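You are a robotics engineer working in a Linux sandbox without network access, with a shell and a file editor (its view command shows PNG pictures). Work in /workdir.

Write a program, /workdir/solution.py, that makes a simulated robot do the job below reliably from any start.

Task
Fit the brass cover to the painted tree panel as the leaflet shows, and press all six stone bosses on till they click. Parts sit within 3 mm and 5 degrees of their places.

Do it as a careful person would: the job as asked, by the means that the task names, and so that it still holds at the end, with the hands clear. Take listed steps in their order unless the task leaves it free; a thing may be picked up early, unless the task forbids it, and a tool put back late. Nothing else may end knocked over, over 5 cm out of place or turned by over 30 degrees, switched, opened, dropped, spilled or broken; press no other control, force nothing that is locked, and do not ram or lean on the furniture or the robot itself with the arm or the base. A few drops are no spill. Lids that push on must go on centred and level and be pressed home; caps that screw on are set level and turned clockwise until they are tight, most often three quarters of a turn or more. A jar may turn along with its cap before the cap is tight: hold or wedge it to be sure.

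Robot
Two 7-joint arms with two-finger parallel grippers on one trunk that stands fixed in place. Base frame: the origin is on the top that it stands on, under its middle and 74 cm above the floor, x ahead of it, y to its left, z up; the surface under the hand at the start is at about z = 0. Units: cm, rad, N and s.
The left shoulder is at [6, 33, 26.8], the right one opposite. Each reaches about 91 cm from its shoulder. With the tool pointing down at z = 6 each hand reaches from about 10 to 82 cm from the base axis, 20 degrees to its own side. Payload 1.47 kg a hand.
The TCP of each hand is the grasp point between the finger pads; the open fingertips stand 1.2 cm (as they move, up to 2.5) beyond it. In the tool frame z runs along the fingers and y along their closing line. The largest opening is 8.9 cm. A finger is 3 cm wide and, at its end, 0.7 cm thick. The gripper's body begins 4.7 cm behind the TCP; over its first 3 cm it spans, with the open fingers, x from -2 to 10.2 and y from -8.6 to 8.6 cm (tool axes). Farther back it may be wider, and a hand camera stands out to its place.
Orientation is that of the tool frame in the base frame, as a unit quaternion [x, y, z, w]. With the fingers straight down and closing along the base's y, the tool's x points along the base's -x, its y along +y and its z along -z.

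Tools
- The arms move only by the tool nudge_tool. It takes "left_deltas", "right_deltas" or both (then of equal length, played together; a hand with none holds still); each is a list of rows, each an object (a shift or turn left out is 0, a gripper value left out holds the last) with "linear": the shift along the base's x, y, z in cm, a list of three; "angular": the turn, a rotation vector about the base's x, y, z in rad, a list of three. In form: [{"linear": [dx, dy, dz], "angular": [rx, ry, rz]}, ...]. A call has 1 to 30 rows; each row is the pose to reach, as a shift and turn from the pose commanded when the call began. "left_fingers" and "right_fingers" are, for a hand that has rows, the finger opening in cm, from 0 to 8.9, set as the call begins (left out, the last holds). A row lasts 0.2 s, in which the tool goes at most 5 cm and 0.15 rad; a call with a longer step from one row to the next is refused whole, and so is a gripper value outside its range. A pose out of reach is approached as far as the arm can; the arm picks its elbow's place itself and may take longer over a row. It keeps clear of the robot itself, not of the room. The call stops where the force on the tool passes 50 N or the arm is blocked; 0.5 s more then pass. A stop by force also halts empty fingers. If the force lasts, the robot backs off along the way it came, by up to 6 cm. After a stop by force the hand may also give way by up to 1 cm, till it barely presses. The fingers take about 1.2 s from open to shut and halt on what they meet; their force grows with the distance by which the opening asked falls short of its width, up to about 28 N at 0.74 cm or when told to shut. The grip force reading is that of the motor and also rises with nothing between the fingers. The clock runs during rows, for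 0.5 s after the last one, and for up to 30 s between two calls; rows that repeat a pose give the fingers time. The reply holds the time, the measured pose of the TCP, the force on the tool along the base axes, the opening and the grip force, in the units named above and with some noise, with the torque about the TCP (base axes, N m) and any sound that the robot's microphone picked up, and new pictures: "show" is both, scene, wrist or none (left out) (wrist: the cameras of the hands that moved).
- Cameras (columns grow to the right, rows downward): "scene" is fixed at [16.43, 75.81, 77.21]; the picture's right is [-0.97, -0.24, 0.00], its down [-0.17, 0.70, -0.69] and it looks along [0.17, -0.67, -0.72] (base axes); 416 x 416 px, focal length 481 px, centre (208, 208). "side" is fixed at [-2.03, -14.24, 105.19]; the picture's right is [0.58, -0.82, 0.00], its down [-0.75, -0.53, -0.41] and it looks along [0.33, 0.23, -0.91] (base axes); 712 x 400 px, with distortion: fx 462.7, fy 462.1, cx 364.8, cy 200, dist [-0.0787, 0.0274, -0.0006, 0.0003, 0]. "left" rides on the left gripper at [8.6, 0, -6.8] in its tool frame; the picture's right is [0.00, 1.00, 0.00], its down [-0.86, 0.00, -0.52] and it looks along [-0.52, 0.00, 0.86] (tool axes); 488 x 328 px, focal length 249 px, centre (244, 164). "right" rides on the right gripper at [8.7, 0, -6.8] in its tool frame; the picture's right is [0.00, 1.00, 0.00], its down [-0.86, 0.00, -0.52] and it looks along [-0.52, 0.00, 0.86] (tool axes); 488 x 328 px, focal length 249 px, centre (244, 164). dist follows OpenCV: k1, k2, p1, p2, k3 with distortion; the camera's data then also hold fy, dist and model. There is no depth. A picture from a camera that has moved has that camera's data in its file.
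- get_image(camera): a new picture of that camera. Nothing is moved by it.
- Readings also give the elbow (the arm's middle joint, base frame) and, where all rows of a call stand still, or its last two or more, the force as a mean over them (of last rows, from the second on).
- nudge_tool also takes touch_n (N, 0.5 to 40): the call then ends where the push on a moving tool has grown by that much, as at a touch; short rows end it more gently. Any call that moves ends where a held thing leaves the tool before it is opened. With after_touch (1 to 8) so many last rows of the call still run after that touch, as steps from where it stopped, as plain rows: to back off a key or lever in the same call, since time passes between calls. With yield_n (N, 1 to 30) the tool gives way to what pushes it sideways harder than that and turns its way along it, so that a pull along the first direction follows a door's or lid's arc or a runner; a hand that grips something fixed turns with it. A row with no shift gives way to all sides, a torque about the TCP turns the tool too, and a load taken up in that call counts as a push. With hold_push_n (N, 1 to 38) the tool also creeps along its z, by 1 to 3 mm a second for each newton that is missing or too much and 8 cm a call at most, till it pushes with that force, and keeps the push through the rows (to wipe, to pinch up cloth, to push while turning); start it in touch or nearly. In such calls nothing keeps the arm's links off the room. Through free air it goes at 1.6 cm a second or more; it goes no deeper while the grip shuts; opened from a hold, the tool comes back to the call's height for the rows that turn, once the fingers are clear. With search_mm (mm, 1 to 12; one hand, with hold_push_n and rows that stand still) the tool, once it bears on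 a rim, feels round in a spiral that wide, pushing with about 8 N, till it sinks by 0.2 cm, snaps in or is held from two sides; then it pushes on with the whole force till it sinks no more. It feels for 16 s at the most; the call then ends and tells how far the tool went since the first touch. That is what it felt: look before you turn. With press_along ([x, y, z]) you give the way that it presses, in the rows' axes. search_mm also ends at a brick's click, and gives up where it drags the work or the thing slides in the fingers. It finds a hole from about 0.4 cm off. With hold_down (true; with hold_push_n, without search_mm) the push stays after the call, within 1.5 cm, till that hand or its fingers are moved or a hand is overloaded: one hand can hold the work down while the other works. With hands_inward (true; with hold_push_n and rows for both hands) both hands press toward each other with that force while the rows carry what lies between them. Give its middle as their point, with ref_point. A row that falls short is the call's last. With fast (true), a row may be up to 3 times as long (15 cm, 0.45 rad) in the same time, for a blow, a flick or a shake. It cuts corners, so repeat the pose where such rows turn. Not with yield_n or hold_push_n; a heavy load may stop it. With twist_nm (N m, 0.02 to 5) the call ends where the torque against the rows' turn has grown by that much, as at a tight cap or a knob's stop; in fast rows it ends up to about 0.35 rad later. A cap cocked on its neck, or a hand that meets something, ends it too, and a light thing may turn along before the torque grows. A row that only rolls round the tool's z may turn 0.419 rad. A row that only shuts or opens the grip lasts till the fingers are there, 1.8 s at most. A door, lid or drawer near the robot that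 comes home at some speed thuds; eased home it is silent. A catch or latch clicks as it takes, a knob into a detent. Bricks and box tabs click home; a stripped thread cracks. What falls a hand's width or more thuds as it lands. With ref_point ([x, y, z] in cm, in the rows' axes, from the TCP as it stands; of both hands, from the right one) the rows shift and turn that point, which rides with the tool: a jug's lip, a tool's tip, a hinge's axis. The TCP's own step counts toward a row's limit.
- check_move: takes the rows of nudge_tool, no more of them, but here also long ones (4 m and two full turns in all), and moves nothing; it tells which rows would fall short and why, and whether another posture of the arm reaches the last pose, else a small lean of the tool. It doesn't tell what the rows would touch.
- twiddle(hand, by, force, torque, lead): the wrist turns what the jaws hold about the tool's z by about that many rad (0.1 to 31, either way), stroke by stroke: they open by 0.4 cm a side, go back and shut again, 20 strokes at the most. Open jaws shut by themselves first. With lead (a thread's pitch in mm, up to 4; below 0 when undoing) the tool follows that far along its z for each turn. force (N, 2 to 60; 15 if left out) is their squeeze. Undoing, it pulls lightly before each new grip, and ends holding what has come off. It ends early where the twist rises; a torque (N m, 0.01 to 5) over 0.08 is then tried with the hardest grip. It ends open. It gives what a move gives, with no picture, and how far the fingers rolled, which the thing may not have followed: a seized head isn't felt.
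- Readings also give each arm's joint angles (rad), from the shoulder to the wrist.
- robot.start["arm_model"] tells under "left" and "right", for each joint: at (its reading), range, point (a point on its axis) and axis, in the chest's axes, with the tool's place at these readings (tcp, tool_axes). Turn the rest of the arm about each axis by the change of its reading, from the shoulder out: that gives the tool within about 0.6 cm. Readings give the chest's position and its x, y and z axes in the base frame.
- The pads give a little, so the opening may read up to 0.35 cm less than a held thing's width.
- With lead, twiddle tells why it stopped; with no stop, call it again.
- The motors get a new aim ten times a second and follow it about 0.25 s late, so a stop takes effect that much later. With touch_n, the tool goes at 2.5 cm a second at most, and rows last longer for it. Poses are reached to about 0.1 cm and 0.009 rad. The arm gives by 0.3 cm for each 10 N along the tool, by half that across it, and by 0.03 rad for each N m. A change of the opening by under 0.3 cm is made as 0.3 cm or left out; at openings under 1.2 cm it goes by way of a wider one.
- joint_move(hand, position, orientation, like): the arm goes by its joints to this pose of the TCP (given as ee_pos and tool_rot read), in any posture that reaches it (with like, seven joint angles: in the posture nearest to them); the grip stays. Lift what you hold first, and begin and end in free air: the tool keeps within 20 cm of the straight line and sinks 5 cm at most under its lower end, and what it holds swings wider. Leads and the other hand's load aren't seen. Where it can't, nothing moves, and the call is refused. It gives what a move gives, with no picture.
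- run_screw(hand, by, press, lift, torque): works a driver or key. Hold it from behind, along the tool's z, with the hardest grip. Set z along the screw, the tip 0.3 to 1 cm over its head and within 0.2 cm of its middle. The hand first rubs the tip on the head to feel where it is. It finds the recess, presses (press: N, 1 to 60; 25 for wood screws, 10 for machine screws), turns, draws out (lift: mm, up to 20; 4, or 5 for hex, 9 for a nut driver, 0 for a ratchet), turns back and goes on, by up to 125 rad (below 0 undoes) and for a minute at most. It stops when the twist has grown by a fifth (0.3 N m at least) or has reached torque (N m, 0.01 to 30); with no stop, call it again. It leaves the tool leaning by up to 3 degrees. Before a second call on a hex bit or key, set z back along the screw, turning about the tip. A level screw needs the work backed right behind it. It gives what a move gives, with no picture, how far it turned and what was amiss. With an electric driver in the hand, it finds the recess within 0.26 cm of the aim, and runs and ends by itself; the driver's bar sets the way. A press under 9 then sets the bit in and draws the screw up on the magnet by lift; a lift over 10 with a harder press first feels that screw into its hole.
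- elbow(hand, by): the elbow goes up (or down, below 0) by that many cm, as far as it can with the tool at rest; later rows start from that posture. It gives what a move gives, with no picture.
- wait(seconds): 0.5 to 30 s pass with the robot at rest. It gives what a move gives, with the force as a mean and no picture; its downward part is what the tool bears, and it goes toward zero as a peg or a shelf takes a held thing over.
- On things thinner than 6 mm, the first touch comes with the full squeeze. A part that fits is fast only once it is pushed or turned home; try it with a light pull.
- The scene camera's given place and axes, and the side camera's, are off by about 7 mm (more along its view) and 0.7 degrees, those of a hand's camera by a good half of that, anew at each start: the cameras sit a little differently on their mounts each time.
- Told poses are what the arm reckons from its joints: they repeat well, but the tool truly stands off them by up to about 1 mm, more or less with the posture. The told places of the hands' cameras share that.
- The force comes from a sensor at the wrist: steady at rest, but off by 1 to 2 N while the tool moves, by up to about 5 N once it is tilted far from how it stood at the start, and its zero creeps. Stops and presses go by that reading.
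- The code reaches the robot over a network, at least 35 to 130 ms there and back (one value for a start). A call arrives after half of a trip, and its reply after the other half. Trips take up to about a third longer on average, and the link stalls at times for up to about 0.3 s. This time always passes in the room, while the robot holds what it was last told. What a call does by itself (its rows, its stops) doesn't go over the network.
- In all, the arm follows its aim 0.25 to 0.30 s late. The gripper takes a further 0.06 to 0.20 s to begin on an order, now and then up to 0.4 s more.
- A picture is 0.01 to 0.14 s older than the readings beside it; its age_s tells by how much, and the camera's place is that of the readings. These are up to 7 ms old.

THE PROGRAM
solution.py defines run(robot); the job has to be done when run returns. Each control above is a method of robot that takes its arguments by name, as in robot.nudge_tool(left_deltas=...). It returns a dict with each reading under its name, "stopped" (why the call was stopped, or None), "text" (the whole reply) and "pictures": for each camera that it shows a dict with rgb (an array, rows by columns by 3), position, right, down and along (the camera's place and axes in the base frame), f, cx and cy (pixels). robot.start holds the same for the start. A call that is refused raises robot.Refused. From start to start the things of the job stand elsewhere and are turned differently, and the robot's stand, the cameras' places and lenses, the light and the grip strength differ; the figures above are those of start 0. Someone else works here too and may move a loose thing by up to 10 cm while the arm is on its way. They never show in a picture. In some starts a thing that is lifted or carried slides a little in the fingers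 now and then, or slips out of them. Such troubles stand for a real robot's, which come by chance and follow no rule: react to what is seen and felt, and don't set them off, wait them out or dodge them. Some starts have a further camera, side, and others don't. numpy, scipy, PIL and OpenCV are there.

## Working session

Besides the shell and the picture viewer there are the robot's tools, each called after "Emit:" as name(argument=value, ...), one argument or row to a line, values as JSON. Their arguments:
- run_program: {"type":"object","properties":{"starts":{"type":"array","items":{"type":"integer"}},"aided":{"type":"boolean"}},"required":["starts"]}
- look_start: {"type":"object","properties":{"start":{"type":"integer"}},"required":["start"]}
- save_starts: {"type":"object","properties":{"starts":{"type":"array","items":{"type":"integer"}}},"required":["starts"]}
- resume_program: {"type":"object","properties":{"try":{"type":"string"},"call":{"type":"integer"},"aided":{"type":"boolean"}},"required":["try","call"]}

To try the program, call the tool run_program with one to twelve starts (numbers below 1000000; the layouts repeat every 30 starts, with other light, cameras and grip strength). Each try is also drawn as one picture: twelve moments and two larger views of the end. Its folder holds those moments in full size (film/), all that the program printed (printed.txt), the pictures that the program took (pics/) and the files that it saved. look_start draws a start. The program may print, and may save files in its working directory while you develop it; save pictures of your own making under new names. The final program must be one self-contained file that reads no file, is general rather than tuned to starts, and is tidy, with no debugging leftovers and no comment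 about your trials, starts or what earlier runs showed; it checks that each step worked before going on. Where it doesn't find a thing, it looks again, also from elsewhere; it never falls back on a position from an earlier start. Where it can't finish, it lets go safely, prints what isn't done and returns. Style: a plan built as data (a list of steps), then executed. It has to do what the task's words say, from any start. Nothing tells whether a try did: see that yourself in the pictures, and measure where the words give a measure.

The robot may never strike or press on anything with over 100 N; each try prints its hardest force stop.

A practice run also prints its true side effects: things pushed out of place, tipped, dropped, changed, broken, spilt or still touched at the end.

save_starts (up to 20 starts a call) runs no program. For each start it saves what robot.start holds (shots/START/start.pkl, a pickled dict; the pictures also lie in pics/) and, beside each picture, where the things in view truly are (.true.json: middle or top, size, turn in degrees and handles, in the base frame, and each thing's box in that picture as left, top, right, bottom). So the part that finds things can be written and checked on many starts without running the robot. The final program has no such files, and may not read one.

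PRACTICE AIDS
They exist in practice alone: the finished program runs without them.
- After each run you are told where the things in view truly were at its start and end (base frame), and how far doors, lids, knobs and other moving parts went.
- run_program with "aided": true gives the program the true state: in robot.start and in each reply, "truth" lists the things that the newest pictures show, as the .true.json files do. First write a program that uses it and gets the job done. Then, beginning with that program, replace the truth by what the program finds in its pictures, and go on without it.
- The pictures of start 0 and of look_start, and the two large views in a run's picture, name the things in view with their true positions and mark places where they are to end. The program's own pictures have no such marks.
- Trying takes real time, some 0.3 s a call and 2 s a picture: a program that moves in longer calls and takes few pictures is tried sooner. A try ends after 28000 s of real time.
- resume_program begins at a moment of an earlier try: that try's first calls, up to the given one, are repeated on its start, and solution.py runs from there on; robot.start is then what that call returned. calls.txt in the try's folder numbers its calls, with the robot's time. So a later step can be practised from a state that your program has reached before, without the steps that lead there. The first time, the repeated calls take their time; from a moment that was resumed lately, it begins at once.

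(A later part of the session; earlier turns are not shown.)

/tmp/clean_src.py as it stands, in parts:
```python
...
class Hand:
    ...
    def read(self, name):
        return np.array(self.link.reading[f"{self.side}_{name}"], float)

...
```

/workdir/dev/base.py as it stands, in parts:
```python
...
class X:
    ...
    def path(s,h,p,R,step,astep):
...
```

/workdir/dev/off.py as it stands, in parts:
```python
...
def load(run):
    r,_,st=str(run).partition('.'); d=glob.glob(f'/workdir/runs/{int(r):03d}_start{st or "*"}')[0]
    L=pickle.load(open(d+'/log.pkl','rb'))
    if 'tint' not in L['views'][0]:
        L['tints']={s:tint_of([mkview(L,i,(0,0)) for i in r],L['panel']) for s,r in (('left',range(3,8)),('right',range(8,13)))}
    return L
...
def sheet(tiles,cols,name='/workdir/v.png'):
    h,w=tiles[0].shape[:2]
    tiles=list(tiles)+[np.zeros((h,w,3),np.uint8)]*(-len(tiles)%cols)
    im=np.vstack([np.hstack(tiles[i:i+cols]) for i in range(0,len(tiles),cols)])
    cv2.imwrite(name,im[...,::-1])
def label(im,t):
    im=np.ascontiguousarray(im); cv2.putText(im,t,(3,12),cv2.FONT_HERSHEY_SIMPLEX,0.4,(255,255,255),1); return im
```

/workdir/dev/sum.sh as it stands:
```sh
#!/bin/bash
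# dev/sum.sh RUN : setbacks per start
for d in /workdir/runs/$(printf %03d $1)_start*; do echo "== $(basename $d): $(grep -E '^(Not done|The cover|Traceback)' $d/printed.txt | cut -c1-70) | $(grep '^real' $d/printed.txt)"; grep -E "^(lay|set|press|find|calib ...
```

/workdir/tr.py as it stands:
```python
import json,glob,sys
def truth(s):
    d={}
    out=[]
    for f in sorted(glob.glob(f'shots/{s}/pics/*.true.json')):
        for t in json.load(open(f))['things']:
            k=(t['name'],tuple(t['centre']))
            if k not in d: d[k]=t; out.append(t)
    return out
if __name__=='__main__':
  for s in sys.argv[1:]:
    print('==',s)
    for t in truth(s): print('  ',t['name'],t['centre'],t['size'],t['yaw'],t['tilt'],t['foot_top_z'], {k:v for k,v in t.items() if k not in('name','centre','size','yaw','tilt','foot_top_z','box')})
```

Emit:
run_program(
  starts=[29,5,6,8,9,13,17,18],
  aided=true,
)

```text
start 29: the program ran to its end; ended at 806 s after 511 calls; force stops 0; side effects: none; picture: runs/018_start29/film.png
truly, at the start (base frame, cm): long brass strip middle [13.4, -1.2, 0.6], turned -88.0 degrees; long brass strip middle [22.9, 20.4, 1.8], turned 137.0 degrees; short brass strip middle [41.9, -29.5, 1.8], turned -90.0 degrees; short brass strip middle [34.5, -38.8, 1.8], turned 102.0 degrees; brass arch middle [33.8, -24.2, 1.8], turned 173.0 degrees; red stone boss middle [16.8, 30.8, 2.2], turned -180.0 degrees; red stone boss middle [44.3, 33.9, 2.2], turned 135.0 degrees; red stone boss middle [50.7, 27.3, 1.1], turned -81.0 degrees; red stone boss middle [24.3, 36.4, 1.4], turned -155.0 degrees; green stone boss middle [43.2, 7.2, 2.2], turned -69.0 degrees; green stone boss middle [40.2, 26.3, 2.2], turned -88.0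 degrees; brass cover leaflet middle [56.9, -5.0, 13.3], turned -90.0 degrees; painted tree panel middle [30.9, -5.0, 3.5], turned -90.0 degrees; brass cover work board middle [30.9, -5.0, 1.0], turned -90.0 degrees
truly, at the end (base frame, cm): long brass strip middle [30.9, 2.0, 4.2], turned 180.0 degrees; long brass strip middle [30.8, -11.8, 4.2], turned 0.0 degrees; short brass strip middle [39.8, -4.9, 4.2], turned -90.0 degrees; short brass strip middle [22.0, -5.0, 4.2], turned -90.0 degrees; brass arch middle [34.3, -4.9, 4.2], turned -91.0 degrees; red stone boss middle [21.9, -11.8, 5.8], turned 93.0 degrees; red stone boss middle [39.7, 2.0, 5.8], turned 90.0 degrees; red stone boss middle [21.9, 2.0, 5.8], turned -92.0 degrees; red stone boss middle [39.7, -11.8, 5.8], turned -126.0 degrees; green stone boss middle [32.6, -1.3, 5.8], turned 20.0 degrees; green stone boss middle [32.6, -8.5, 5.8], turned -132.0 degrees

start 5: the program ran to its end; ended at 795 s after 533 calls; force stops 0; side effects: none; picture: runs/018_start5/film.png
truly, at the start (base frame, cm): long brass strip middle [50.3, 9.1, 1.8], turned -177.0 degrees; long brass strip middle [25.7, 8.9, 1.8], turned 7.0 degrees; short brass strip middle [42.2, -28.8, 1.8], turned 173.0 degrees; short brass strip middle [39.1, -43.3, 1.8], turned -74.0 degrees; brass arch middle [24.7, -41.7, 1.8], turned 104.0 degrees; red stone boss middle [25.7, -4.1, 2.2], turned -13.0 degrees; red stone boss middle [33.9, 19.6, 2.2], turned 167.0 degrees; red stone boss middle [25.9, 19.7, 2.2], turned 25.0 degrees; red stone boss middle [42.9, 22.9, 2.2], turned 61.0 degrees; green stone boss middle [26.5, 26.5, 1.0], turned 10.0 degrees; green stone boss middle [32.7, 26.4, 0.9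], turned -9.0 degrees; painted tree panel middle [35.9, -15.0, 3.5], turned -90.0 degrees; brass cover leaflet middle [61.9, -15.0, 13.3], turned -90.0 degrees; brass cover work board middle [35.9, -15.0, 1.0], turned -90.0 degrees
truly, at the end (base frame, cm): long brass strip middle [36.0, -8.1, 4.2], turned -180.0 degrees; long brass strip middle [36.0, -21.9, 4.2], turned 180.0 degrees; short brass strip middle [45.0, -15.0, 4.2], turned -90.0 degrees; short brass strip middle [27.1, -15.0, 4.2], turned 90.0 degrees; brass arch middle [39.5, -15.0, 4.2], turned -91.0 degrees; red stone boss middle [27.1, -8.1, 5.8], turned 3.0 degrees; red stone boss middle [44.9, -21.9, 5.8], turned 137.0 degrees; red stone boss middle [27.1, -21.9, 5.8], turned -22.0 degrees; red stone boss middle [44.9, -8.1, 5.8], turned 31.0 degrees; green stone boss middle [37.8, -11.4, 5.8], turned 19.0 degrees; green stone boss middle [37.8, -18.6, 5.8], turned -26.0 degrees

start 6: the program ran to its end; ended at 696 s after 448 calls; force stops 0; side effects: none; picture: runs/018_start6/film.png
truly, at the start (base frame, cm): long brass strip middle [25.0, 30.2, 1.8], turned 83.0 degrees; long brass strip middle [35.6, 29.6, 1.8], turned -87.0 degrees; short brass strip middle [22.7, -36.6, 1.8], turned -166.0 degrees; short brass strip middle [44.1, -30.0, 1.8], turned 94.0 degrees; brass arch middle [31.9, -27.9, 1.8], turned 4.0 degrees; red stone boss middle [45.7, 29.8, 2.2], turned -153.0 degrees; red stone boss middle [49.4, -5.4, 2.2], turned 176.0 degrees; red stone boss middle [30.1, 19.9, 2.2], turned 165.0 degrees; red stone boss middle [22.1, -4.0, 2.2], turned -30.0 degrees; green stone boss middle [45.0, 25.0, 2.2], turned 82.0 degrees; green stone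 boss middle [32.6, 5.3, 2.2], turned 111.0 degrees; painted tree panel middle [35.9, -10.0, 3.5], turned -90.0 degrees; brass cover work board middle [35.9, -10.0, 1.0], turned -90.0 degrees; brass cover leaflet middle [61.9, -10.0, 13.3], turned -90.0 degrees
truly, at the end (base frame, cm): long brass strip middle [35.8, -3.0, 4.2], turned 0.0 degrees; long brass strip middle [35.8, -16.8, 4.2], turned -180.0 degrees; short brass strip middle [26.9, -9.9, 4.2], turned -90.0 degrees; short brass strip middle [44.8, -9.9, 4.2], turned 90.0 degrees; brass arch middle [39.3, -9.9, 4.2], turned -90.0 degrees; red stone boss middle [44.7, -3.0, 5.8], turned 103.0 degrees; red stone boss middle [44.7, -16.8, 5.8], turned -61.0 degrees; red stone boss middle [26.9, -3.0, 5.8], turned 76.0 degrees; red stone boss middle [26.9, -16.8, 5.8], turned -104.0 degrees; green stone boss middle [37.6, -6.3, 5.8], turned 55.0 degrees; green stone boss middle [37.6, -13.5, 5.8], turned 94.0 degrees

start 8: the program ran to its end; ended at 689 s after 462 calls; force stops 0; side effects: none; picture: runs/018_start8/film.png
truly, at the start (base frame, cm): long brass strip middle [37.9, 17.0, 1.8], turned 0.0 degrees; long brass strip middle [28.7, 23.2, 1.8], turned 5.0 degrees; short brass strip middle [48.1, -30.4, 1.8], turned 85.0 degrees; short brass strip middle [37.9, -18.7, 1.8], turned 111.0 degrees; brass arch middle [37.6, -33.7, 1.8], turned 156.0 degrees; red stone boss middle [48.9, 33.1, 2.2], turned -113.0 degrees; red stone boss middle [38.7, 29.3, 2.2], turned -54.0 degrees; red stone boss middle [50.5, 43.0, 1.0], turned -45.0 degrees; red stone boss middle [30.9, 38.8, 2.2], turned -172.0 degrees; green stone boss middle [42.0, 33.7, 2.2], turned -15.0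 degrees; green stone boss middle [49.3, 27.2, 2.2], turned -10.0 degrees; brass cover leaflet middle [62.1, 0.0, 13.3], turned -90.0 degrees; painted tree panel middle [35.9, 0.0, 3.5], turned -90.0 degrees; brass cover work board middle [35.9, 0.0, 1.0], turned -90.0 degrees
truly, at the end (base frame, cm): long brass strip middle [36.0, -6.9, 4.2], turned -180.0 degrees; long brass strip middle [36.0, 7.0, 4.2], turned -180.0 degrees; short brass strip middle [44.8, 0.1, 4.2], turned 90.0 degrees; short brass strip middle [27.0, 0.1, 4.2], turned 90.0 degrees; brass arch middle [39.5, 0.1, 4.2], turned -90.0 degrees; red stone boss middle [44.9, -6.8, 5.8], turned -172.0 degrees; red stone boss middle [44.8, 7.0, 5.8], turned -99.0 degrees; red stone boss middle [27.1, -6.8, 5.8], turned -58.0 degrees; red stone boss middle [27.0, 7.0, 5.8], turned 128.0 degrees; green stone boss middle [37.8, 3.7, 5.8], turned -59.0 degrees; green stone boss middle [37.8, -3.5, 5.8], turned -55.0 degrees

start 9: the program ran to its end; ended at 797 s after 536 calls; force stops 0; side effects: none; picture: runs/018_start9/film.png
truly, at the start (base frame, cm): long brass strip middle [26.0, 13.9, 1.8], turned 21.0 degrees; long brass strip middle [21.3, -2.5, 1.8], turned 85.0 degrees; short brass strip middle [25.3, -33.5, 1.8], turned -176.0 degrees; short brass strip middle [43.2, -33.4, 1.8], turned 95.0 degrees; brass arch middle [24.2, -21.0, 1.8], turned -130.0 degrees; red stone boss middle [46.8, 23.1, 2.2], turned 107.0 degrees; red stone boss middle [40.0, 7.7, 2.2], turned -94.0 degrees; red stone boss middle [54.1, 31.0, 1.0], turned -135.0 degrees; red stone boss middle [42.2, 18.8, 2.2], turned 107.0 degrees; green stone boss middle [47.4, 18.9, 2.2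], turned 0.0 degrees; green stone boss middle [21.1, 26.7, 2.2], turned 127.0 degrees; painted tree panel middle [35.9, -5.0, 3.5], turned -90.0 degrees; brass cover work board middle [35.9, -5.0, 1.0], turned -90.0 degrees; brass cover leaflet middle [61.9, -5.0, 13.3], turned -90.0 degrees
truly, at the end (base frame, cm): long brass strip middle [36.0, -11.9, 4.2], turned -180.0 degrees; long brass strip middle [35.9, 2.0, 4.2], turned 1.0 degrees; short brass strip middle [27.1, -5.0, 4.2], turned 90.0 degrees; short brass strip middle [44.8, -4.9, 4.2], turned -90.0 degrees; brass arch middle [39.4, -5.0, 4.2], turned -89.0 degrees; red stone boss middle [44.9, -11.8, 5.8], turned 152.0 degrees; red stone boss middle [44.8, 2.0, 5.8], turned -63.0 degrees; red stone boss middle [27.1, -11.9, 5.8], turned -173.0 degrees; red stone boss middle [27.0, 1.9, 5.8], turned -149.0 degrees; green stone boss middle [37.8, -8.5, 5.8], turned -74.0 degrees; green stone boss middle [37.7, -1.3, 5.8], turned 79.0 degrees

start 13: the program ran to its end; ended at 912 s after 629 calls; force stops 0; side effects: none; picture: runs/018_start13/film.png
truly, at the start (base frame, cm): long brass strip middle [36.2, 8.9, 1.8], turned 7.0 degrees; long brass strip middle [37.9, 18.5, 1.8], turned 0.0 degrees; short brass strip middle [52.1, -35.4, 1.6], turned 160.0 degrees; short brass strip middle [30.3, -32.8, 1.8], turned -41.0 degrees; brass arch middle [19.2, -18.2, 1.3], turned -89.0 degrees; red stone boss middle [47.7, 24.7, 2.2], turned 105.0 degrees; red stone boss middle [22.6, 23.9, 2.2], turned -162.0 degrees; red stone boss middle [28.8, 34.0, 2.2], turned 83.0 degrees; red stone boss middle [21.2, 30.1, 2.2], turned 64.0 degrees; green stone boss middle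 [18.5, 7.5, 0.9], turned -162.0 degrees; green stone boss middle [52.3, 32.0, 1.0], turned 145.0 degrees; brass cover leaflet middle [61.9, -5.0, 13.3], turned -90.0 degrees; painted tree panel middle [35.9, -5.0, 3.5], turned -90.0 degrees; brass cover work board middle [35.9, -5.0, 1.0], turned -90.0 degrees
truly, at the end (base frame, cm): long brass strip middle [35.9, 2.0, 4.2], turned -180.0 degrees; long brass strip middle [36.0, -11.8, 4.2], turned -180.0 degrees; short brass strip middle [27.0, -4.9, 4.2], turned -89.0 degrees; short brass strip middle [44.9, -4.8, 4.2], turned 90.0 degrees; brass arch middle [39.4, -4.9, 4.2], turned -90.0 degrees; red stone boss middle [44.8, 2.0, 5.8], turned 135.0 degrees; red stone boss middle [27.0, 2.0, 5.8], turned 147.0 degrees; red stone boss middle [27.1, -11.8, 5.8], turned 54.0 degrees; red stone boss middle [44.9, -11.8, 5.8], turned 36.0 degrees; green stone boss middle [37.7, -8.5, 5.8], turned -3.0 degrees; green stone boss middle [37.7, -1.3, 5.8], turned 101.0 degrees

start 17: the program ran to its end; ended at 695 s after 455 calls; force stops 0; side effects: none; picture: runs/018_start17/film.png
truly, at the start (base frame, cm): long brass strip middle [18.1, 16.8, 0.6], turned -97.0 degrees; long brass strip middle [37.9, 28.5, 1.8], turned 0.0 degrees; short brass strip middle [26.6, -6.0, 1.8], turned 3.0 degrees; short brass strip middle [37.4, -20.2, 1.8], turned -76.0 degrees; brass arch middle [22.7, -15.1, 1.8], turned -117.0 degrees; red stone boss middle [47.6, 33.7, 2.2], turned 114.0 degrees; red stone boss middle [43.6, 20.0, 2.2], turned 51.0 degrees; red stone boss middle [35.3, 46.3, 1.4], turned 159.0 degrees; red stone boss middle [29.7, 43.9, 2.2], turned 29.0 degrees; green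 stone boss middle [28.9, 22.9, 2.2], turned -180.0 degrees; green stone boss middle [23.4, 36.4, 2.2], turned 55.0 degrees; brass cover leaflet middle [61.9, 5.0, 13.3], turned -90.0 degrees; painted tree panel middle [35.9, 5.0, 3.5], turned -90.0 degrees; brass cover work board middle [35.9, 5.0, 1.0], turned -90.0 degrees
truly, at the end (base frame, cm): long brass strip middle [35.8, 11.9, 4.2], turned 0.0 degrees; long brass strip middle [35.8, -1.9, 4.2], turned 180.0 degrees; short brass strip middle [26.8, 5.0, 4.2], turned 90.0 degrees; short brass strip middle [44.8, 5.1, 4.2], turned -90.0 degrees; brass arch middle [39.2, 5.0, 4.2], turned -90.0 degrees; red stone boss middle [44.7, -1.8, 5.8], turned 71.0 degrees; red stone boss middle [44.7, 12.0, 5.8], turned 54.0 degrees; red stone boss middle [26.9, -1.8, 5.8], turned -155.0 degrees; red stone boss middle [26.9, 12.0, 5.8], turned -46.0 degrees; green stone boss middle [37.6, 1.5, 5.8], turned 166.0 degrees; green stone boss middle [37.6, 8.7, 5.8], turned 25.0 degrees

start 18: the program ran to its end; ended at 661 s after 458 calls; force stops 0; side effects: none; picture: runs/018_start18/film.png
truly, at the start (base frame, cm): long brass strip middle [32.9, 12.0, 1.8], turned 0.0 degrees; long brass strip middle [32.9, 18.5, 1.8], turned 0.0 degrees; short brass strip middle [41.9, -29.5, 1.8], turned -90.0 degrees; short brass strip middle [35.4, -31.9, 1.8], turned -75.0 degrees; brass arch middle [21.9, -33.8, 1.8], turned -116.0 degrees; red stone boss middle [25.9, 31.6, 2.2], turned -32.0 degrees; red stone boss middle [47.1, 26.8, 1.0], turned 85.0 degrees; red stone boss middle [16.8, 11.7, 2.2], turned 130.0 degrees; red stone boss middle [19.9, 18.0, 2.2], turned -4.0 degrees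; green stone boss middle [45.6, 22.2, 2.2], turned 17.0 degrees; green stone boss middle [35.0, 29.1, 2.2], turned 79.0 degrees; brass cover leaflet middle [56.9, -5.0, 13.3], turned -90.0 degrees; painted tree panel middle [30.9, -5.0, 3.5], turned -90.0 degrees; brass cover work board middle [30.9, -5.0, 1.0], turned -90.0 degrees
truly, at the end (base frame, cm): long brass strip middle [30.8, -11.8, 4.2], turned 180.0 degrees; long brass strip middle [30.8, 1.9, 4.2], turned 180.0 degrees; short brass strip middle [39.8, -5.0, 4.2], turned -90.0 degrees; short brass strip middle [21.9, -4.9, 4.2], turned 90.0 degrees; brass arch middle [34.3, -5.0, 4.2], turned -90.0 degrees; red stone boss middle [21.9, 2.0, 5.8], turned -107.0 degrees; red stone boss middle [39.7, -11.8, 5.8], turned 25.0 degrees; red stone boss middle [21.9, -11.8, 5.8], turned 115.0 degrees; red stone boss middle [39.7, 2.0, 5.8], turned -4.0 degrees; green stone boss middle [32.6, -8.5, 5.8], turned -57.0 degrees; green stone boss middle [32.6, -1.3, 5.8], turned 48.0 degrees
```

```bash
cd /workdir && dev/sum.sh 18 && cp -r src old/src_018; grep -h "^CAL" runs/018*/printed.txt | sed 's/.*panel//' | tr '\n' '|'; grep -c REFUSED runs/018*/printed.txt
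```

```text
== 018_start13: The cover is fitted. | real 977 s, cpu 101 s
      1 lay the right long strip: the fingers met something on the way to the long brass strip
== 018_start17: The cover is fitted. | real 802 s, cpu 50 s
== 018_start18: The cover is fitted. | real 748 s, cpu 47 s
== 018_start29: The cover is fitted. | real 862 s, cpu 57 s
== 018_start5: The cover is fitted. | real 866 s, cpu 63 s
      1 set the right green stone boss: the green stone boss slipped out of the fingers
== 018_start6: The cover is fitted. | real 798 s, cpu 56 s
== 018_start8: The cover is fitted. | real 769 s, cpu 43 s
== 018_start9: The cover is fitted. | real 862 s, cpu 74 s
      1 set the top left red stone boss: the red stone boss is no longer where it was
 [35.91 -4.94  0.  ] yaw -0.1 tilt 0.0 misfit 0.154| [35.89 -4.96  0.  ] yaw -0.1 tilt 0.0 misfit 0.167| [35.85  4.96  0.  ] yaw 0.0 tilt 0.0 misfit 0.168| [35.88  4.92  0.  ] yaw 0.0 tilt 0.0 misfit 0.185| [30.93 -5.    0.  ] yaw -0.0 tilt 0.0 misfit 0.125| [30.89 -4.94  0.  ] yaw -0.0 tilt 0.0 misfit 0.140| [30.96 -4.9   0.  ] yaw -0.1 tilt 0.0 misfit 0.189| [30.92 -4.98  0.  ] yaw -0.1 tilt 0.0 misfit 0.216| [ 35.97 -14.98   0.  ] yaw -0.0 tilt 0.0 misfit 0.141| [ 35.93 -14.92   0.  ] yaw -0.0 tilt 0.0 misfit 0.204| [35.87 -9.96  0.  ] yaw 0.7 tilt 0.0 misfit 0.152| [35.89 -9.92  0.  ] yaw 0.5 tilt 0.0 misfit 0.244| [35.89 -0.01  0.  ] yaw 0.1 tilt 0.0 misfit 0.130| [35.91  0.1   0.  ] yaw 0.1 tilt 0.0 misfit 0.155| [36.01 -4.95  0.  ] yaw 0.1 tilt 0.0 misfit 0.112| [35.94 -4.95  0.  ] yaw 0.1 tilt 0.0 misfit 0.118|runs/018_start13/printed.txt:0
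runs/018_start17/printed.txt:0
runs/018_start18/printed.txt:0
runs/018_start29/printed.txt:0
runs/018_start5/printed.txt:0
runs/018_start6/printed.txt:0
runs/018_start8/printed.txt:0
runs/018_start9/printed.txt:0
```

View /workdir/runs/018_start29/film.png

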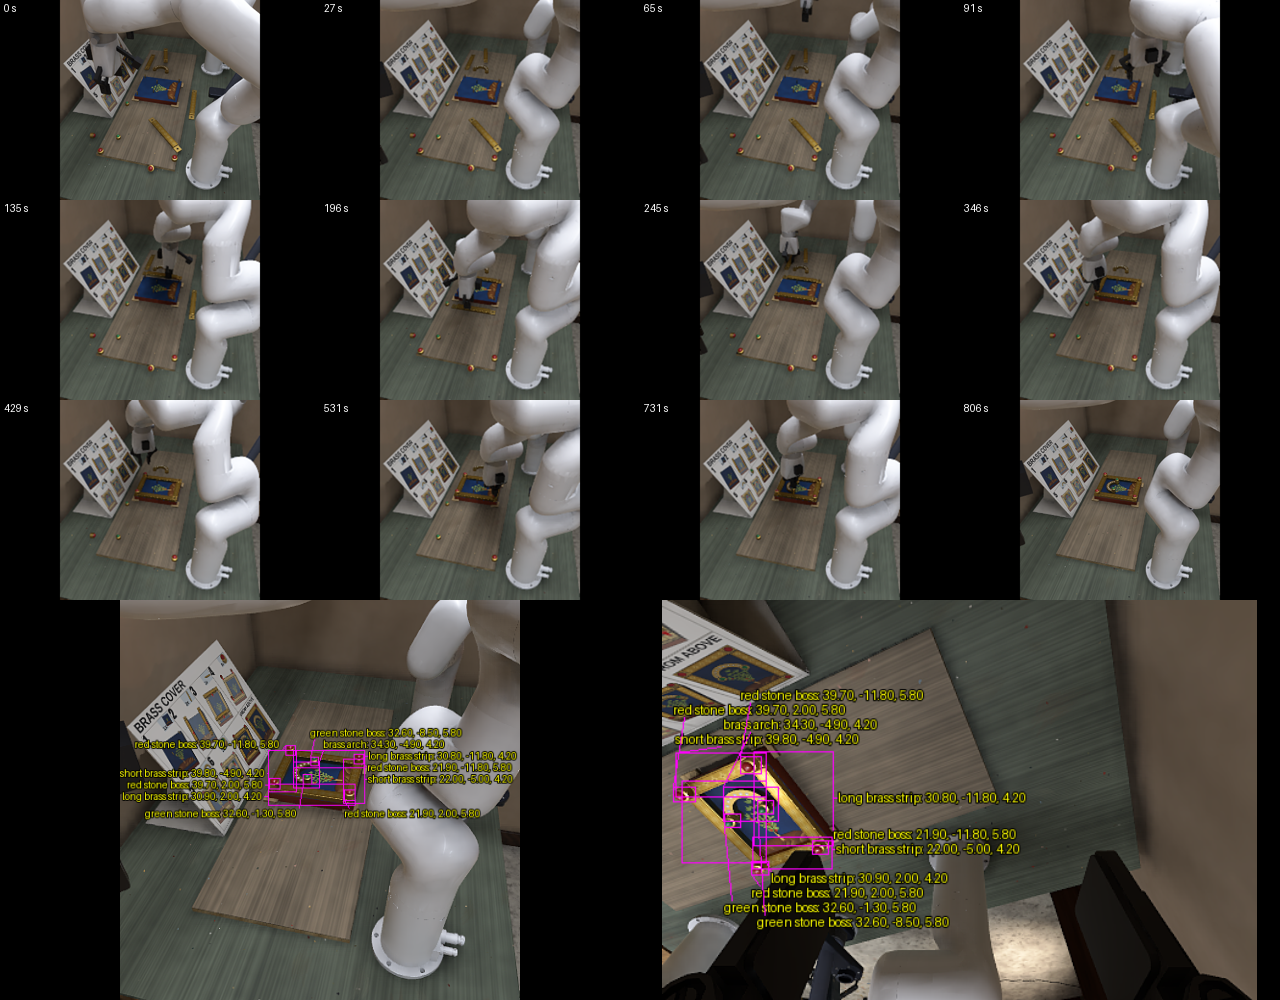

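```bash
cd /workdir && cat > /tmp/leaf.py <<'E'
exec(open('/workdir/dev/off.py').read())
sys.path.insert(0,'/workdir')
from tr import truth
tiles=[]
for s in range(30):
    st=pickle.load(open(f'/workdir/shots/{s}/start.pkl','rb')); T=truth(s); c=[t for t in T if 'leaflet' in t['name']][0]['centre']
    best=None
    for name in ('scene','side'):
        if name not in st['pictures']: continue
        p=st['pictures'][name]; Rm=np.column_stack([p['right'],p['down'],p['along']])
        P=np.array([(c[0],c[1]+21,26.5),(c[0],c[1]-21,26.5),(c[0]-9.65,c[1]-21,0),(c[0]-9.65,c[1]+21,0)])
        l=(P-p['position'])@Rm; px=l[:,:2]/l[:,2:]*p['f']+(p['cx'],p['cy'])
        Hm=cv2.getPerspectiveTransform(px.astype(np.float32),np.float32([(0,0),(260,0),(260,175),(0,175)]))
        if name=='scene': best=cv2.warpPerspective(p['rgb'],Hm,(260,175),flags=cv2.INTER_CUBIC)
    tiles.append(label(best,str(s)))
sheet(tiles,6)
E
python3 /tmp/leaf.py; grep -B8 -A3 "^SETBACK the" runs/018_start13/printed.txt | grep -v "SUR#" | cut -c1-190 | head -14;  grep -B6 -A1 "^SETBACK the" runs/018_start9/printed.txt | grep -v "SUR#" | cut -c1-190 | head -14
```

```text
   .71 t114 joint l  -> [37.32, 9.28, 18.99] F[0.0, -0.2, 0.1] w8.88 
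 REC#11 long brass strip v30 [37.92 18.6   1.8 ] yaw -0.1 tilt 0.0 misfit 0.009 gain 1.24 TRUE [-0.02 -0.1   0.  ] long br yaw 0.0 tilt 0
PICK left long brass strip tool [39.72 18.59  4.03] yaw -0.1 tilt 180.0 held [-1.8   0.    2.23] yaw 0.0 tilt 180.0 open 4.2 cost 0.5
   .73 t117 nudge l {'left_fingers': 4.2} -> [37.3, 9.12, 18.98] F[-0.1, -0.1, 0.1] w4.24 
   .74 t118 joint l  -> [39.69, 18.63, 10.22] F[0.0, -0.3, 0.1] w4.24 
 FIT#12 long brass strip [32] [37.94 18.56  1.8 ] yaw 0.0 tilt 0.0 moved [ 0.02 -0.04  0.  ] [0.  0.  0.1] misfit 0.004 gain 0.99
   .76 t120 nudge l  -> [39.77, 18.52, 6.53] F[-0.2, 0.2, 0.2] w4.24 
   .77 t122 nudge l {'touch_n': 6} -> [39.69, 18.58, 4.16] F[-0.4, 0.0, 0.4] w4.24 stopped in row 7 (left hand): the force on the tool changed by as much
SETBACK the fingers met something on the way to the long brass strip
lay the right long strip: the fingers met something on the way to the long brass strip
   .78 t123 nudge l {'left_fingers': 5.04} -> [39.69, 18.58, 4.15] F[-0.2, -0.3, 0.2] w5.05 
   .79 t125 nudge l  -> [39.73, 18.6, 11.5] F[-0.4, -0.2, -0.2] w5.05 
   .174 t268 joint l  -> [37.12, 12.87, 13.06] F[0.3, -0.3, -0.2] w8.89 
 REC#27 red stone boss v55 [40.09  7.77  1.85] yaw 0.0 tilt 0.0 misfit 0.026 gain 1.66 TRUE [ 0.01 -0.07  0.06] red sto yaw -94.0 tilt 0
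PICK left red stone boss tool [40.09  7.77  4.08] yaw -75.0 tilt 180.0 held [-0.    0.    2.23] yaw -75.0 tilt 180.0 open 4.1 cost 0.1
   .176 t271 nudge l {'left_fingers': 4.1} -> [37.14, 12.83, 13.07] F[0.3, -0.4, -0.1] w4.10 
   .177 t272 joint l  -> [40.12, 7.75, 10.24] F[0.4, -0.2, 0.1] w4.10 
 FIT#28 red stone boss [58] [40.09  7.79  1.85] yaw 0.0 tilt 0.0 moved [-0.    0.02  0.  ] [0. 0. 0.] misfit 1.278 gain -1.53
SETBACK the red stone boss is no longer where it was
set the top left red stone boss: the red stone boss is no longer where it was
```

View /workdir/v.png

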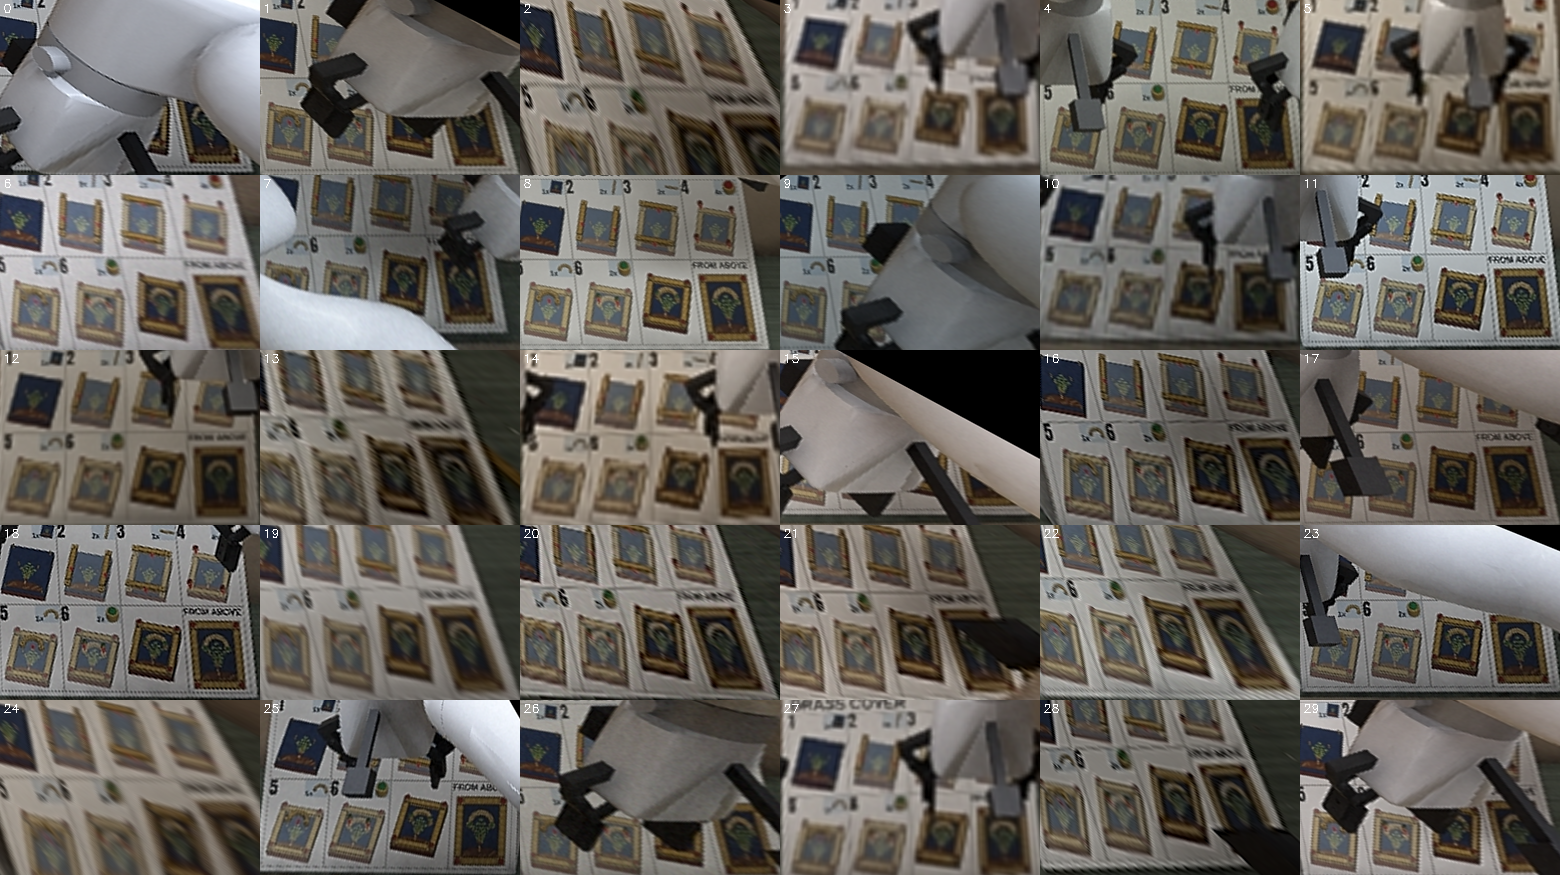

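Emit:
run_program(
  starts=[19,20,21,23,24,26,1,2],
  aided=true,
)

```text
start 19: the program ran to its end; ended at 716 s after 499 calls; force stops 0; side effects: none; picture: runs/019_start19/film.png
truly, at the start (base frame, cm): long brass strip middle [38.9, 25.9, 1.8], turned -2.0 degrees; long brass strip middle [19.5, 31.6, 1.6], turned -62.0 degrees; short brass strip middle [46.9, -24.5, 1.8], turned -90.0 degrees; short brass strip middle [40.2, -20.6, 1.8], turned 84.0 degrees; brass arch middle [24.2, -16.8, 1.8], turned -170.0 degrees; red stone boss middle [28.1, 11.5, 2.2], turned -51.0 degrees; red stone boss middle [34.2, 17.9, 2.2], turned 151.0 degrees; red stone boss middle [47.2, 35.0, 2.2], turned -15.0 degrees; red stone boss middle [19.5, 16.0, 1.0], turned -74.0 degrees; green stone boss middle [48.3, 41.1, 1.0], turned -156.0 degrees; green stone boss middle [40.5, 36.4, 2.2], turned -176.0 degrees; painted tree panel middle [35.9, 0.0, 3.5], turned -90.0 degrees; brass cover work board middle [35.9, 0.0, 1.0], turned -90.0 degrees; brass cover leaflet middle [61.9, 0.0, 13.3], turned -90.0 degrees
truly, at the end (base frame, cm): long brass strip middle [35.8, -6.9, 4.2], turned 180.0 degrees; long brass strip middle [35.8, 7.0, 4.2], turned 0.0 degrees; short brass strip middle [44.8, 0.1, 4.2], turned -90.0 degrees; short brass strip middle [27.0, 0.1, 4.2], turned 90.0 degrees; brass arch middle [39.2, 0.0, 4.2], turned -90.0 degrees; red stone boss middle [26.9, 7.0, 5.8], turned -6.0 degrees; red stone boss middle [44.7, -6.8, 5.8], turned 138.0 degrees; red stone boss middle [44.7, 7.0, 5.8], turned -59.0 degrees; red stone boss middle [26.9, -6.8, 5.8], turned -120.0 degrees; green stone boss middle [37.6, -3.5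, 5.8], turned 79.0 degrees; green stone boss middle [37.6, 3.7, 5.8], turned 139.0 degrees

start 20: the program ran to its end; ended at 763 s after 508 calls; force stops 0; side effects: none; picture: runs/019_start20/film.png
truly, at the start (base frame, cm): long brass strip middle [32.3, 28.3, 1.8], turned -6.0 degrees; long brass strip middle [46.6, 34.6, 1.8], turned 4.0 degrees; short brass strip middle [46.3, -29.9, 1.8], turned 79.0 degrees; short brass strip middle [37.1, -23.6, 1.8], turned -90.0 degrees; brass arch middle [20.6, -22.6, 1.6], turned 9.0 degrees; red stone boss middle [25.0, 22.1, 2.2], turned 36.0 degrees; red stone boss middle [56.0, 27.9, 1.1], turned 115.0 degrees; red stone boss middle [33.3, 41.4, 1.4], turned 111.0 degrees; red stone boss middle [29.2, 12.8, 2.2], turned 163.0 degrees; green stone boss middle [21.5, 6.8, 2.2], turned 156.0 degrees; green stone boss middle [21.1, 15.6, 2.2], turned 98.0 degrees; painted tree panel middle [35.9, 0.0, 3.5], turned -90.0 degrees; brass cover work board middle [35.9, 0.0, 1.0], turned -90.0 degrees; brass cover leaflet middle [61.9, 0.0, 13.3], turned -90.0 degrees
truly, at the end (base frame, cm): long brass strip middle [35.9, 6.9, 4.2], turned -180.0 degrees; long brass strip middle [35.8, -6.9, 4.2], turned 180.0 degrees; short brass strip middle [44.8, 0.1, 4.2], turned 90.0 degrees; short brass strip middle [26.9, 0.1, 4.2], turned -90.0 degrees; brass arch middle [39.3, 0.0, 4.2], turned -90.0 degrees; red stone boss middle [44.7, -6.9, 5.8], turned 35.0 degrees; red stone boss middle [26.9, -6.9, 5.8], turned 169.0 degrees; red stone boss middle [26.9, 6.9, 5.8], turned 77.0 degrees; red stone boss middle [44.7, 6.9, 5.8], turned -152.0 degrees; green stone boss middle [37.6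, -3.6, 5.8], turned 110.0 degrees; green stone boss middle [37.6, 3.6, 5.8], turned 82.0 degrees

start 21: the program ran to its end; ended at 877 s after 553 calls; force stops 0; side effects: none; picture: runs/019_start21/film.png
truly, at the start (base frame, cm): long brass strip middle [20.3, 34.3, 1.8], turned 84.0 degrees; long brass strip middle [24.5, 15.1, 1.8], turned -27.0 degrees; short brass strip middle [46.8, -33.6, 1.6], turned -137.0 degrees; short brass strip middle [35.9, -29.5, 1.8], turned -90.0 degrees; brass arch middle [24.3, -31.7, 1.8], turned -65.0 degrees; red stone boss middle [45.5, 23.2, 2.2], turned -139.0 degrees; red stone boss middle [40.3, 16.5, 2.2], turned -164.0 degrees; red stone boss middle [41.8, 32.0, 2.2], turned 147.0 degrees; red stone boss middle [16.8, 1.0, 2.2], turned 65.0 degrees; green stone boss middle [47.2, 18.8, 1.0], turned -140.0 degrees; green stone boss middle [27.1, 29.8, 2.2], turned 167.0 degrees; brass cover leaflet middle [56.9, -5.0, 13.3], turned -90.0 degrees; painted tree panel middle [30.9, -5.0, 3.5], turned -90.0 degrees; brass cover work board middle [30.9, -5.0, 1.0], turned -90.0 degrees
truly, at the end (base frame, cm): long brass strip middle [30.9, 2.0, 4.2], turned -180.0 degrees; long brass strip middle [30.9, -11.8, 4.2], turned -180.0 degrees; short brass strip middle [22.0, -4.9, 4.2], turned 90.0 degrees; short brass strip middle [39.9, -4.9, 4.2], turned -90.0 degrees; brass arch middle [34.3, -4.9, 4.2], turned -89.0 degrees; red stone boss middle [22.0, 1.9, 5.8], turned -109.0 degrees; red stone boss middle [39.8, -11.8, 5.8], turned -164.0 degrees; red stone boss middle [39.8, 2.0, 5.8], turned 103.0 degrees; red stone boss middle [22.0, -11.9, 5.8], turned -11.0 degrees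; green stone boss middle [32.7, -1.3, 5.8], turned -123.0 degrees; green stone boss middle [32.7, -8.5, 5.8], turned 107.0 degrees

start 23: the program ran to its end; ended at 1101 s after 754 calls; force stops 0; side effects: none; picture: runs/019_start23/film.png
truly, at the start (base frame, cm): long brass strip middle [39.1, 15.5, 1.8], turned 178.0 degrees; long brass strip middle [40.3, 25.6, 1.8], turned 17.0 degrees; short brass strip middle [45.0, -33.9, 1.8], turned -93.0 degrees; short brass strip middle [36.6, -20.3, 1.8], turned 65.0 degrees; brass arch middle [22.5, -19.0, 1.8], turned -98.0 degrees; red stone boss middle [36.2, 45.0, 1.1], turned -8.0 degrees; red stone boss middle [41.0, 11.6, 2.2], turned 177.0 degrees; red stone boss middle [26.7, 34.5, 2.2], turned -47.0 degrees; red stone boss middle [32.0, 36.1, 2.2], turned 18.0 degrees; green stone boss middle [53.6, 40.5, 0.9], turned -51.0 degrees; green stone boss middle [46.5, 38.3, 2.2], turned 119.0 degrees; painted tree panel middle [35.9, 0.0, 3.5], turned -90.0 degrees; brass cover work board middle [35.9, 0.0, 1.0], turned -90.0 degrees; brass cover leaflet middle [61.9, 0.0, 13.3], turned -90.0 degrees
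truly, at the end (base frame, cm): long brass strip middle [35.8, -7.0, 4.2], turned 180.0 degrees; long brass strip middle [35.7, 6.8, 4.2], turned -180.0 degrees; short brass strip middle [44.6, 0.0, 4.2], turned -90.0 degrees; short brass strip middle [26.9, 0.0, 4.2], turned 90.0 degrees; brass arch middle [39.1, -0.1, 4.2], turned -90.0 degrees; red stone boss middle [26.8, -6.9, 5.8], turned -156.0 degrees; red stone boss middle [44.6, 6.9, 5.8], turned -153.0 degrees; red stone boss middle [26.8, 6.9, 5.8], turned -81.0 degrees; red stone boss middle [44.6, -6.9, 5.8], turned -21.0 degrees; green stone boss middle [37.5, -3.6, 5.8], turned 93.0 degrees; green stone boss middle [37.5, 3.6, 5.8], turned 59.0 degrees

start 24: the program ran to its end; ended at 749 s after 497 calls; force stops 0; side effects: none; picture: runs/019_start24/film.png
truly, at the start (base frame, cm): long brass strip middle [37.9, 7.0, 1.8], turned 0.0 degrees; long brass strip middle [37.9, 13.5, 1.8], turned 0.0 degrees; short brass strip middle [51.9, -38.1, 1.6], turned -24.0 degrees; short brass strip middle [36.4, -41.0, 1.8], turned -90.0 degrees; brass arch middle [27.4, -23.7, 1.8], turned -13.0 degrees; red stone boss middle [36.6, 25.1, 2.2], turned -21.0 degrees; red stone boss middle [18.6, 8.6, 1.1], turned -93.0 degrees; red stone boss middle [44.0, 20.5, 2.2], turned -3.0 degrees; red stone boss middle [21.5, -10.3, 2.2], turned -119.0 degrees; green stone boss middle [24.3, 23.4, 2.2], turned -105.0 degrees; green stone boss middle [50.6, 20.1, 2.2], turned 137.0 degrees; painted tree panel middle [35.9, -10.0, 3.5], turned -90.0 degrees; brass cover work board middle [35.9, -10.0, 1.0], turned -90.0 degrees; brass cover leaflet middle [61.9, -10.0, 13.3],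 turned -90.0 degrees
truly, at the end (base frame, cm): long brass strip middle [35.9, -16.9, 4.2], turned -180.0 degrees; long brass strip middle [35.8, -3.1, 4.2], turned -180.0 degrees; short brass strip middle [26.9, -10.0, 4.2], turned -89.0 degrees; short brass strip middle [44.8, -10.0, 4.2], turned 90.0 degrees; brass arch middle [39.3, -10.0, 4.2], turned -91.0 degrees; red stone boss middle [44.7, -16.9, 5.8], turned -50.0 degrees; red stone boss middle [26.9, -16.9, 5.8], turned -31.0 degrees; red stone boss middle [44.7, -3.1, 5.8], turned -34.0 degrees; red stone boss middle [26.9, -3.1, 5.8], turned -74.0 degrees; green stone boss middle [37.6, -6.4, 5.8], turned -106.0 degrees; green stone boss middle [37.6, -13.6, 5.8], turned 92.0 degrees

start 26: the program ran to its end; ended at 700 s after 457 calls; force stops 0; side effects: none; picture: runs/019_start26/film.png
truly, at the start (base frame, cm): long brass strip middle [30.6, 26.0, 1.8], turned -166.0 degrees; long brass strip middle [37.9, 13.5, 1.8], turned 0.0 degrees; short brass strip middle [48.0, -42.9, 1.8], turned 72.0 degrees; short brass strip middle [40.9, -34.5, 1.8], turned -90.0 degrees; brass arch middle [25.8, -31.1, 1.8], turned -46.0 degrees; red stone boss middle [26.7, 1.4, 2.2], turned 55.0 degrees; red stone boss middle [52.2, 27.6, 1.0], turned -78.0 degrees; red stone boss middle [30.6, 18.5, 2.2], turned -106.0 degrees; red stone boss middle [19.7, 15.2, 1.4], turned 89.0 degrees; green stone boss middle [48.4, 22.7, 2.2], turned 115.0 degrees; green stone boss middle [19.9, 8.2, 1.0], turned 2.0 degrees; painted tree panel middle [35.9, -10.0, 3.5], turned -90.0 degrees; brass cover work board middle [35.9, -10.0, 1.0], turned -90.0 degrees; brass cover leaflet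 middle [61.9, -10.0, 13.3], turned -90.0 degrees
truly, at the end (base frame, cm): long brass strip middle [35.8, -3.1, 4.2], turned 0.0 degrees; long brass strip middle [35.8, -16.9, 4.2], turned -180.0 degrees; short brass strip middle [26.9, -9.9, 4.2], turned 90.0 degrees; short brass strip middle [44.8, -10.1, 4.2], turned 90.0 degrees; brass arch middle [39.2, -10.1, 4.2], turned -90.0 degrees; red stone boss middle [26.9, -3.1, 5.8], turned 85.0 degrees; red stone boss middle [44.7, -3.1, 5.8], turned -140.0 degrees; red stone boss middle [44.7, -16.9, 5.8], turned -120.0 degrees; red stone boss middle [26.9, -16.9, 5.8], turned 121.0 degrees; green stone boss middle [37.6, -6.4, 5.8], turned 85.0 degrees; green stone boss middle [37.6, -13.6, 5.8], turned -57.0 degrees

start 1: the program ran to its end; ended at 2227 s after 1247 calls; force stops 0; side effects: none; picture: runs/019_start1/film.png
truly, at the start (base frame, cm): long brass strip middle [32.9, 12.0, 1.8], turned 0.0 degrees; long brass strip middle [47.6, 34.6, 1.2], turned -78.0 degrees; short brass strip middle [41.9, -29.5, 1.8], turned -90.0 degrees; short brass strip middle [35.9, -29.5, 1.8], turned -90.0 degrees; brass arch middle [17.6, -20.5, 1.8], turned 142.0 degrees; red stone boss middle [20.6, 6.7, 2.2], turned -68.0 degrees; red stone boss middle [22.4, 31.5, 2.2], turned -44.0 degrees; red stone boss middle [14.5, 16.1, 1.4], turned 14.0 degrees; red stone boss middle [28.7, 33.3, 2.2], turned 17.0 degrees; green stone boss middle [40.4, 21.1, 2.2], turned 165.0 degrees; green stone boss middle [12.8, 5.7, 0.9], turned 43.0 degrees; brass cover leaflet middle [56.9, -5.0, 13.3], turned -90.0 degrees; painted tree panel middle [30.9, -5.0, 3.5], turned -90.0 degrees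; brass cover work board middle [30.9, -5.0, 1.0], turned -90.0 degrees
truly, at the end (base frame, cm): long brass strip middle [30.9, -11.9, 4.2], turned -180.0 degrees; long brass strip middle [32.6, 6.2, 3.4], turned -145.0 degrees; short brass strip middle [41.9, -29.5, 1.8], turned -90.0 degrees; short brass strip middle [35.9, -29.5, 1.8], turned -90.0 degrees; brass arch middle [17.6, -20.5, 1.8], turned 142.0 degrees; red stone boss middle [20.6, 6.7, 2.2], turned -68.0 degrees; red stone boss middle [22.4, 31.5, 2.2], turned -44.0 degrees; red stone boss middle [14.5, 16.1, 1.4], turned 14.0 degrees; red stone boss middle [28.7, 33.3, 2.2], turned 17.0 degrees; green stone boss middle [40.4, 21.1, 2.2], turned 165.0 degrees; green stone boss middle [12.8, 5.7, 0.9], turned 43.0 degrees

start 2: the program ran to its end; ended at 742 s after 475 calls; force stops 0; side effects: none; picture: runs/019_start2/film.png
truly, at the start (base frame, cm): long brass strip middle [37.9, 7.0, 1.8], turned 0.0 degrees; long brass strip middle [19.6, 19.8, 1.4], turned -98.0 degrees; short brass strip middle [46.6, -38.9, 1.8], turned 98.0 degrees; short brass strip middle [38.0, -40.1, 1.8], turned 98.0 degrees; brass arch middle [20.0, -14.0, 1.5], turned 70.0 degrees; red stone boss middle [52.2, 25.8, 1.0], turned 94.0 degrees; red stone boss middle [26.5, 27.7, 2.2], turned 94.0 degrees; red stone boss middle [33.6, 1.1, 2.2], turned -41.0 degrees; red stone boss middle [21.6, -1.7, 2.2], turned 47.0 degrees; green stone boss middle [40.2, 26.7, 2.2], turned 12.0 degrees; green stone boss middle [43.5, 22.5, 2.2], turned 28.0 degrees; brass cover leaflet middle [62.2, -15.1, 13.3], turned -90.0 degrees; painted tree panel middle [35.9, -10.0, 3.5], turned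 -90.0 degrees; brass cover work board middle [35.9, -10.0, 1.0], turned -90.0 degrees
truly, at the end (base frame, cm): long brass strip middle [35.8, -16.7, 4.2], turned -180.0 degrees; long brass strip middle [35.8, -2.9, 4.2], turned 180.0 degrees; short brass strip middle [44.7, -9.7, 4.2], turned -90.0 degrees; short brass strip middle [26.8, -9.7, 4.2], turned -90.0 degrees; brass arch middle [39.2, -9.8, 4.2], turned -90.0 degrees; red stone boss middle [44.6, -2.9, 5.8], turned 48.0 degrees; red stone boss middle [26.8, -16.7, 5.8], turned 40.0 degrees; red stone boss middle [44.6, -16.7, 5.8], turned 3.0 degrees; red stone boss middle [26.8, -2.9, 5.8], turned 1.0 degrees; green stone boss middle [37.5, -6.2, 5.8], turned -18.0 degrees; green stone boss middle [37.5, -13.4, 5.8], turned -17.0 degrees
```

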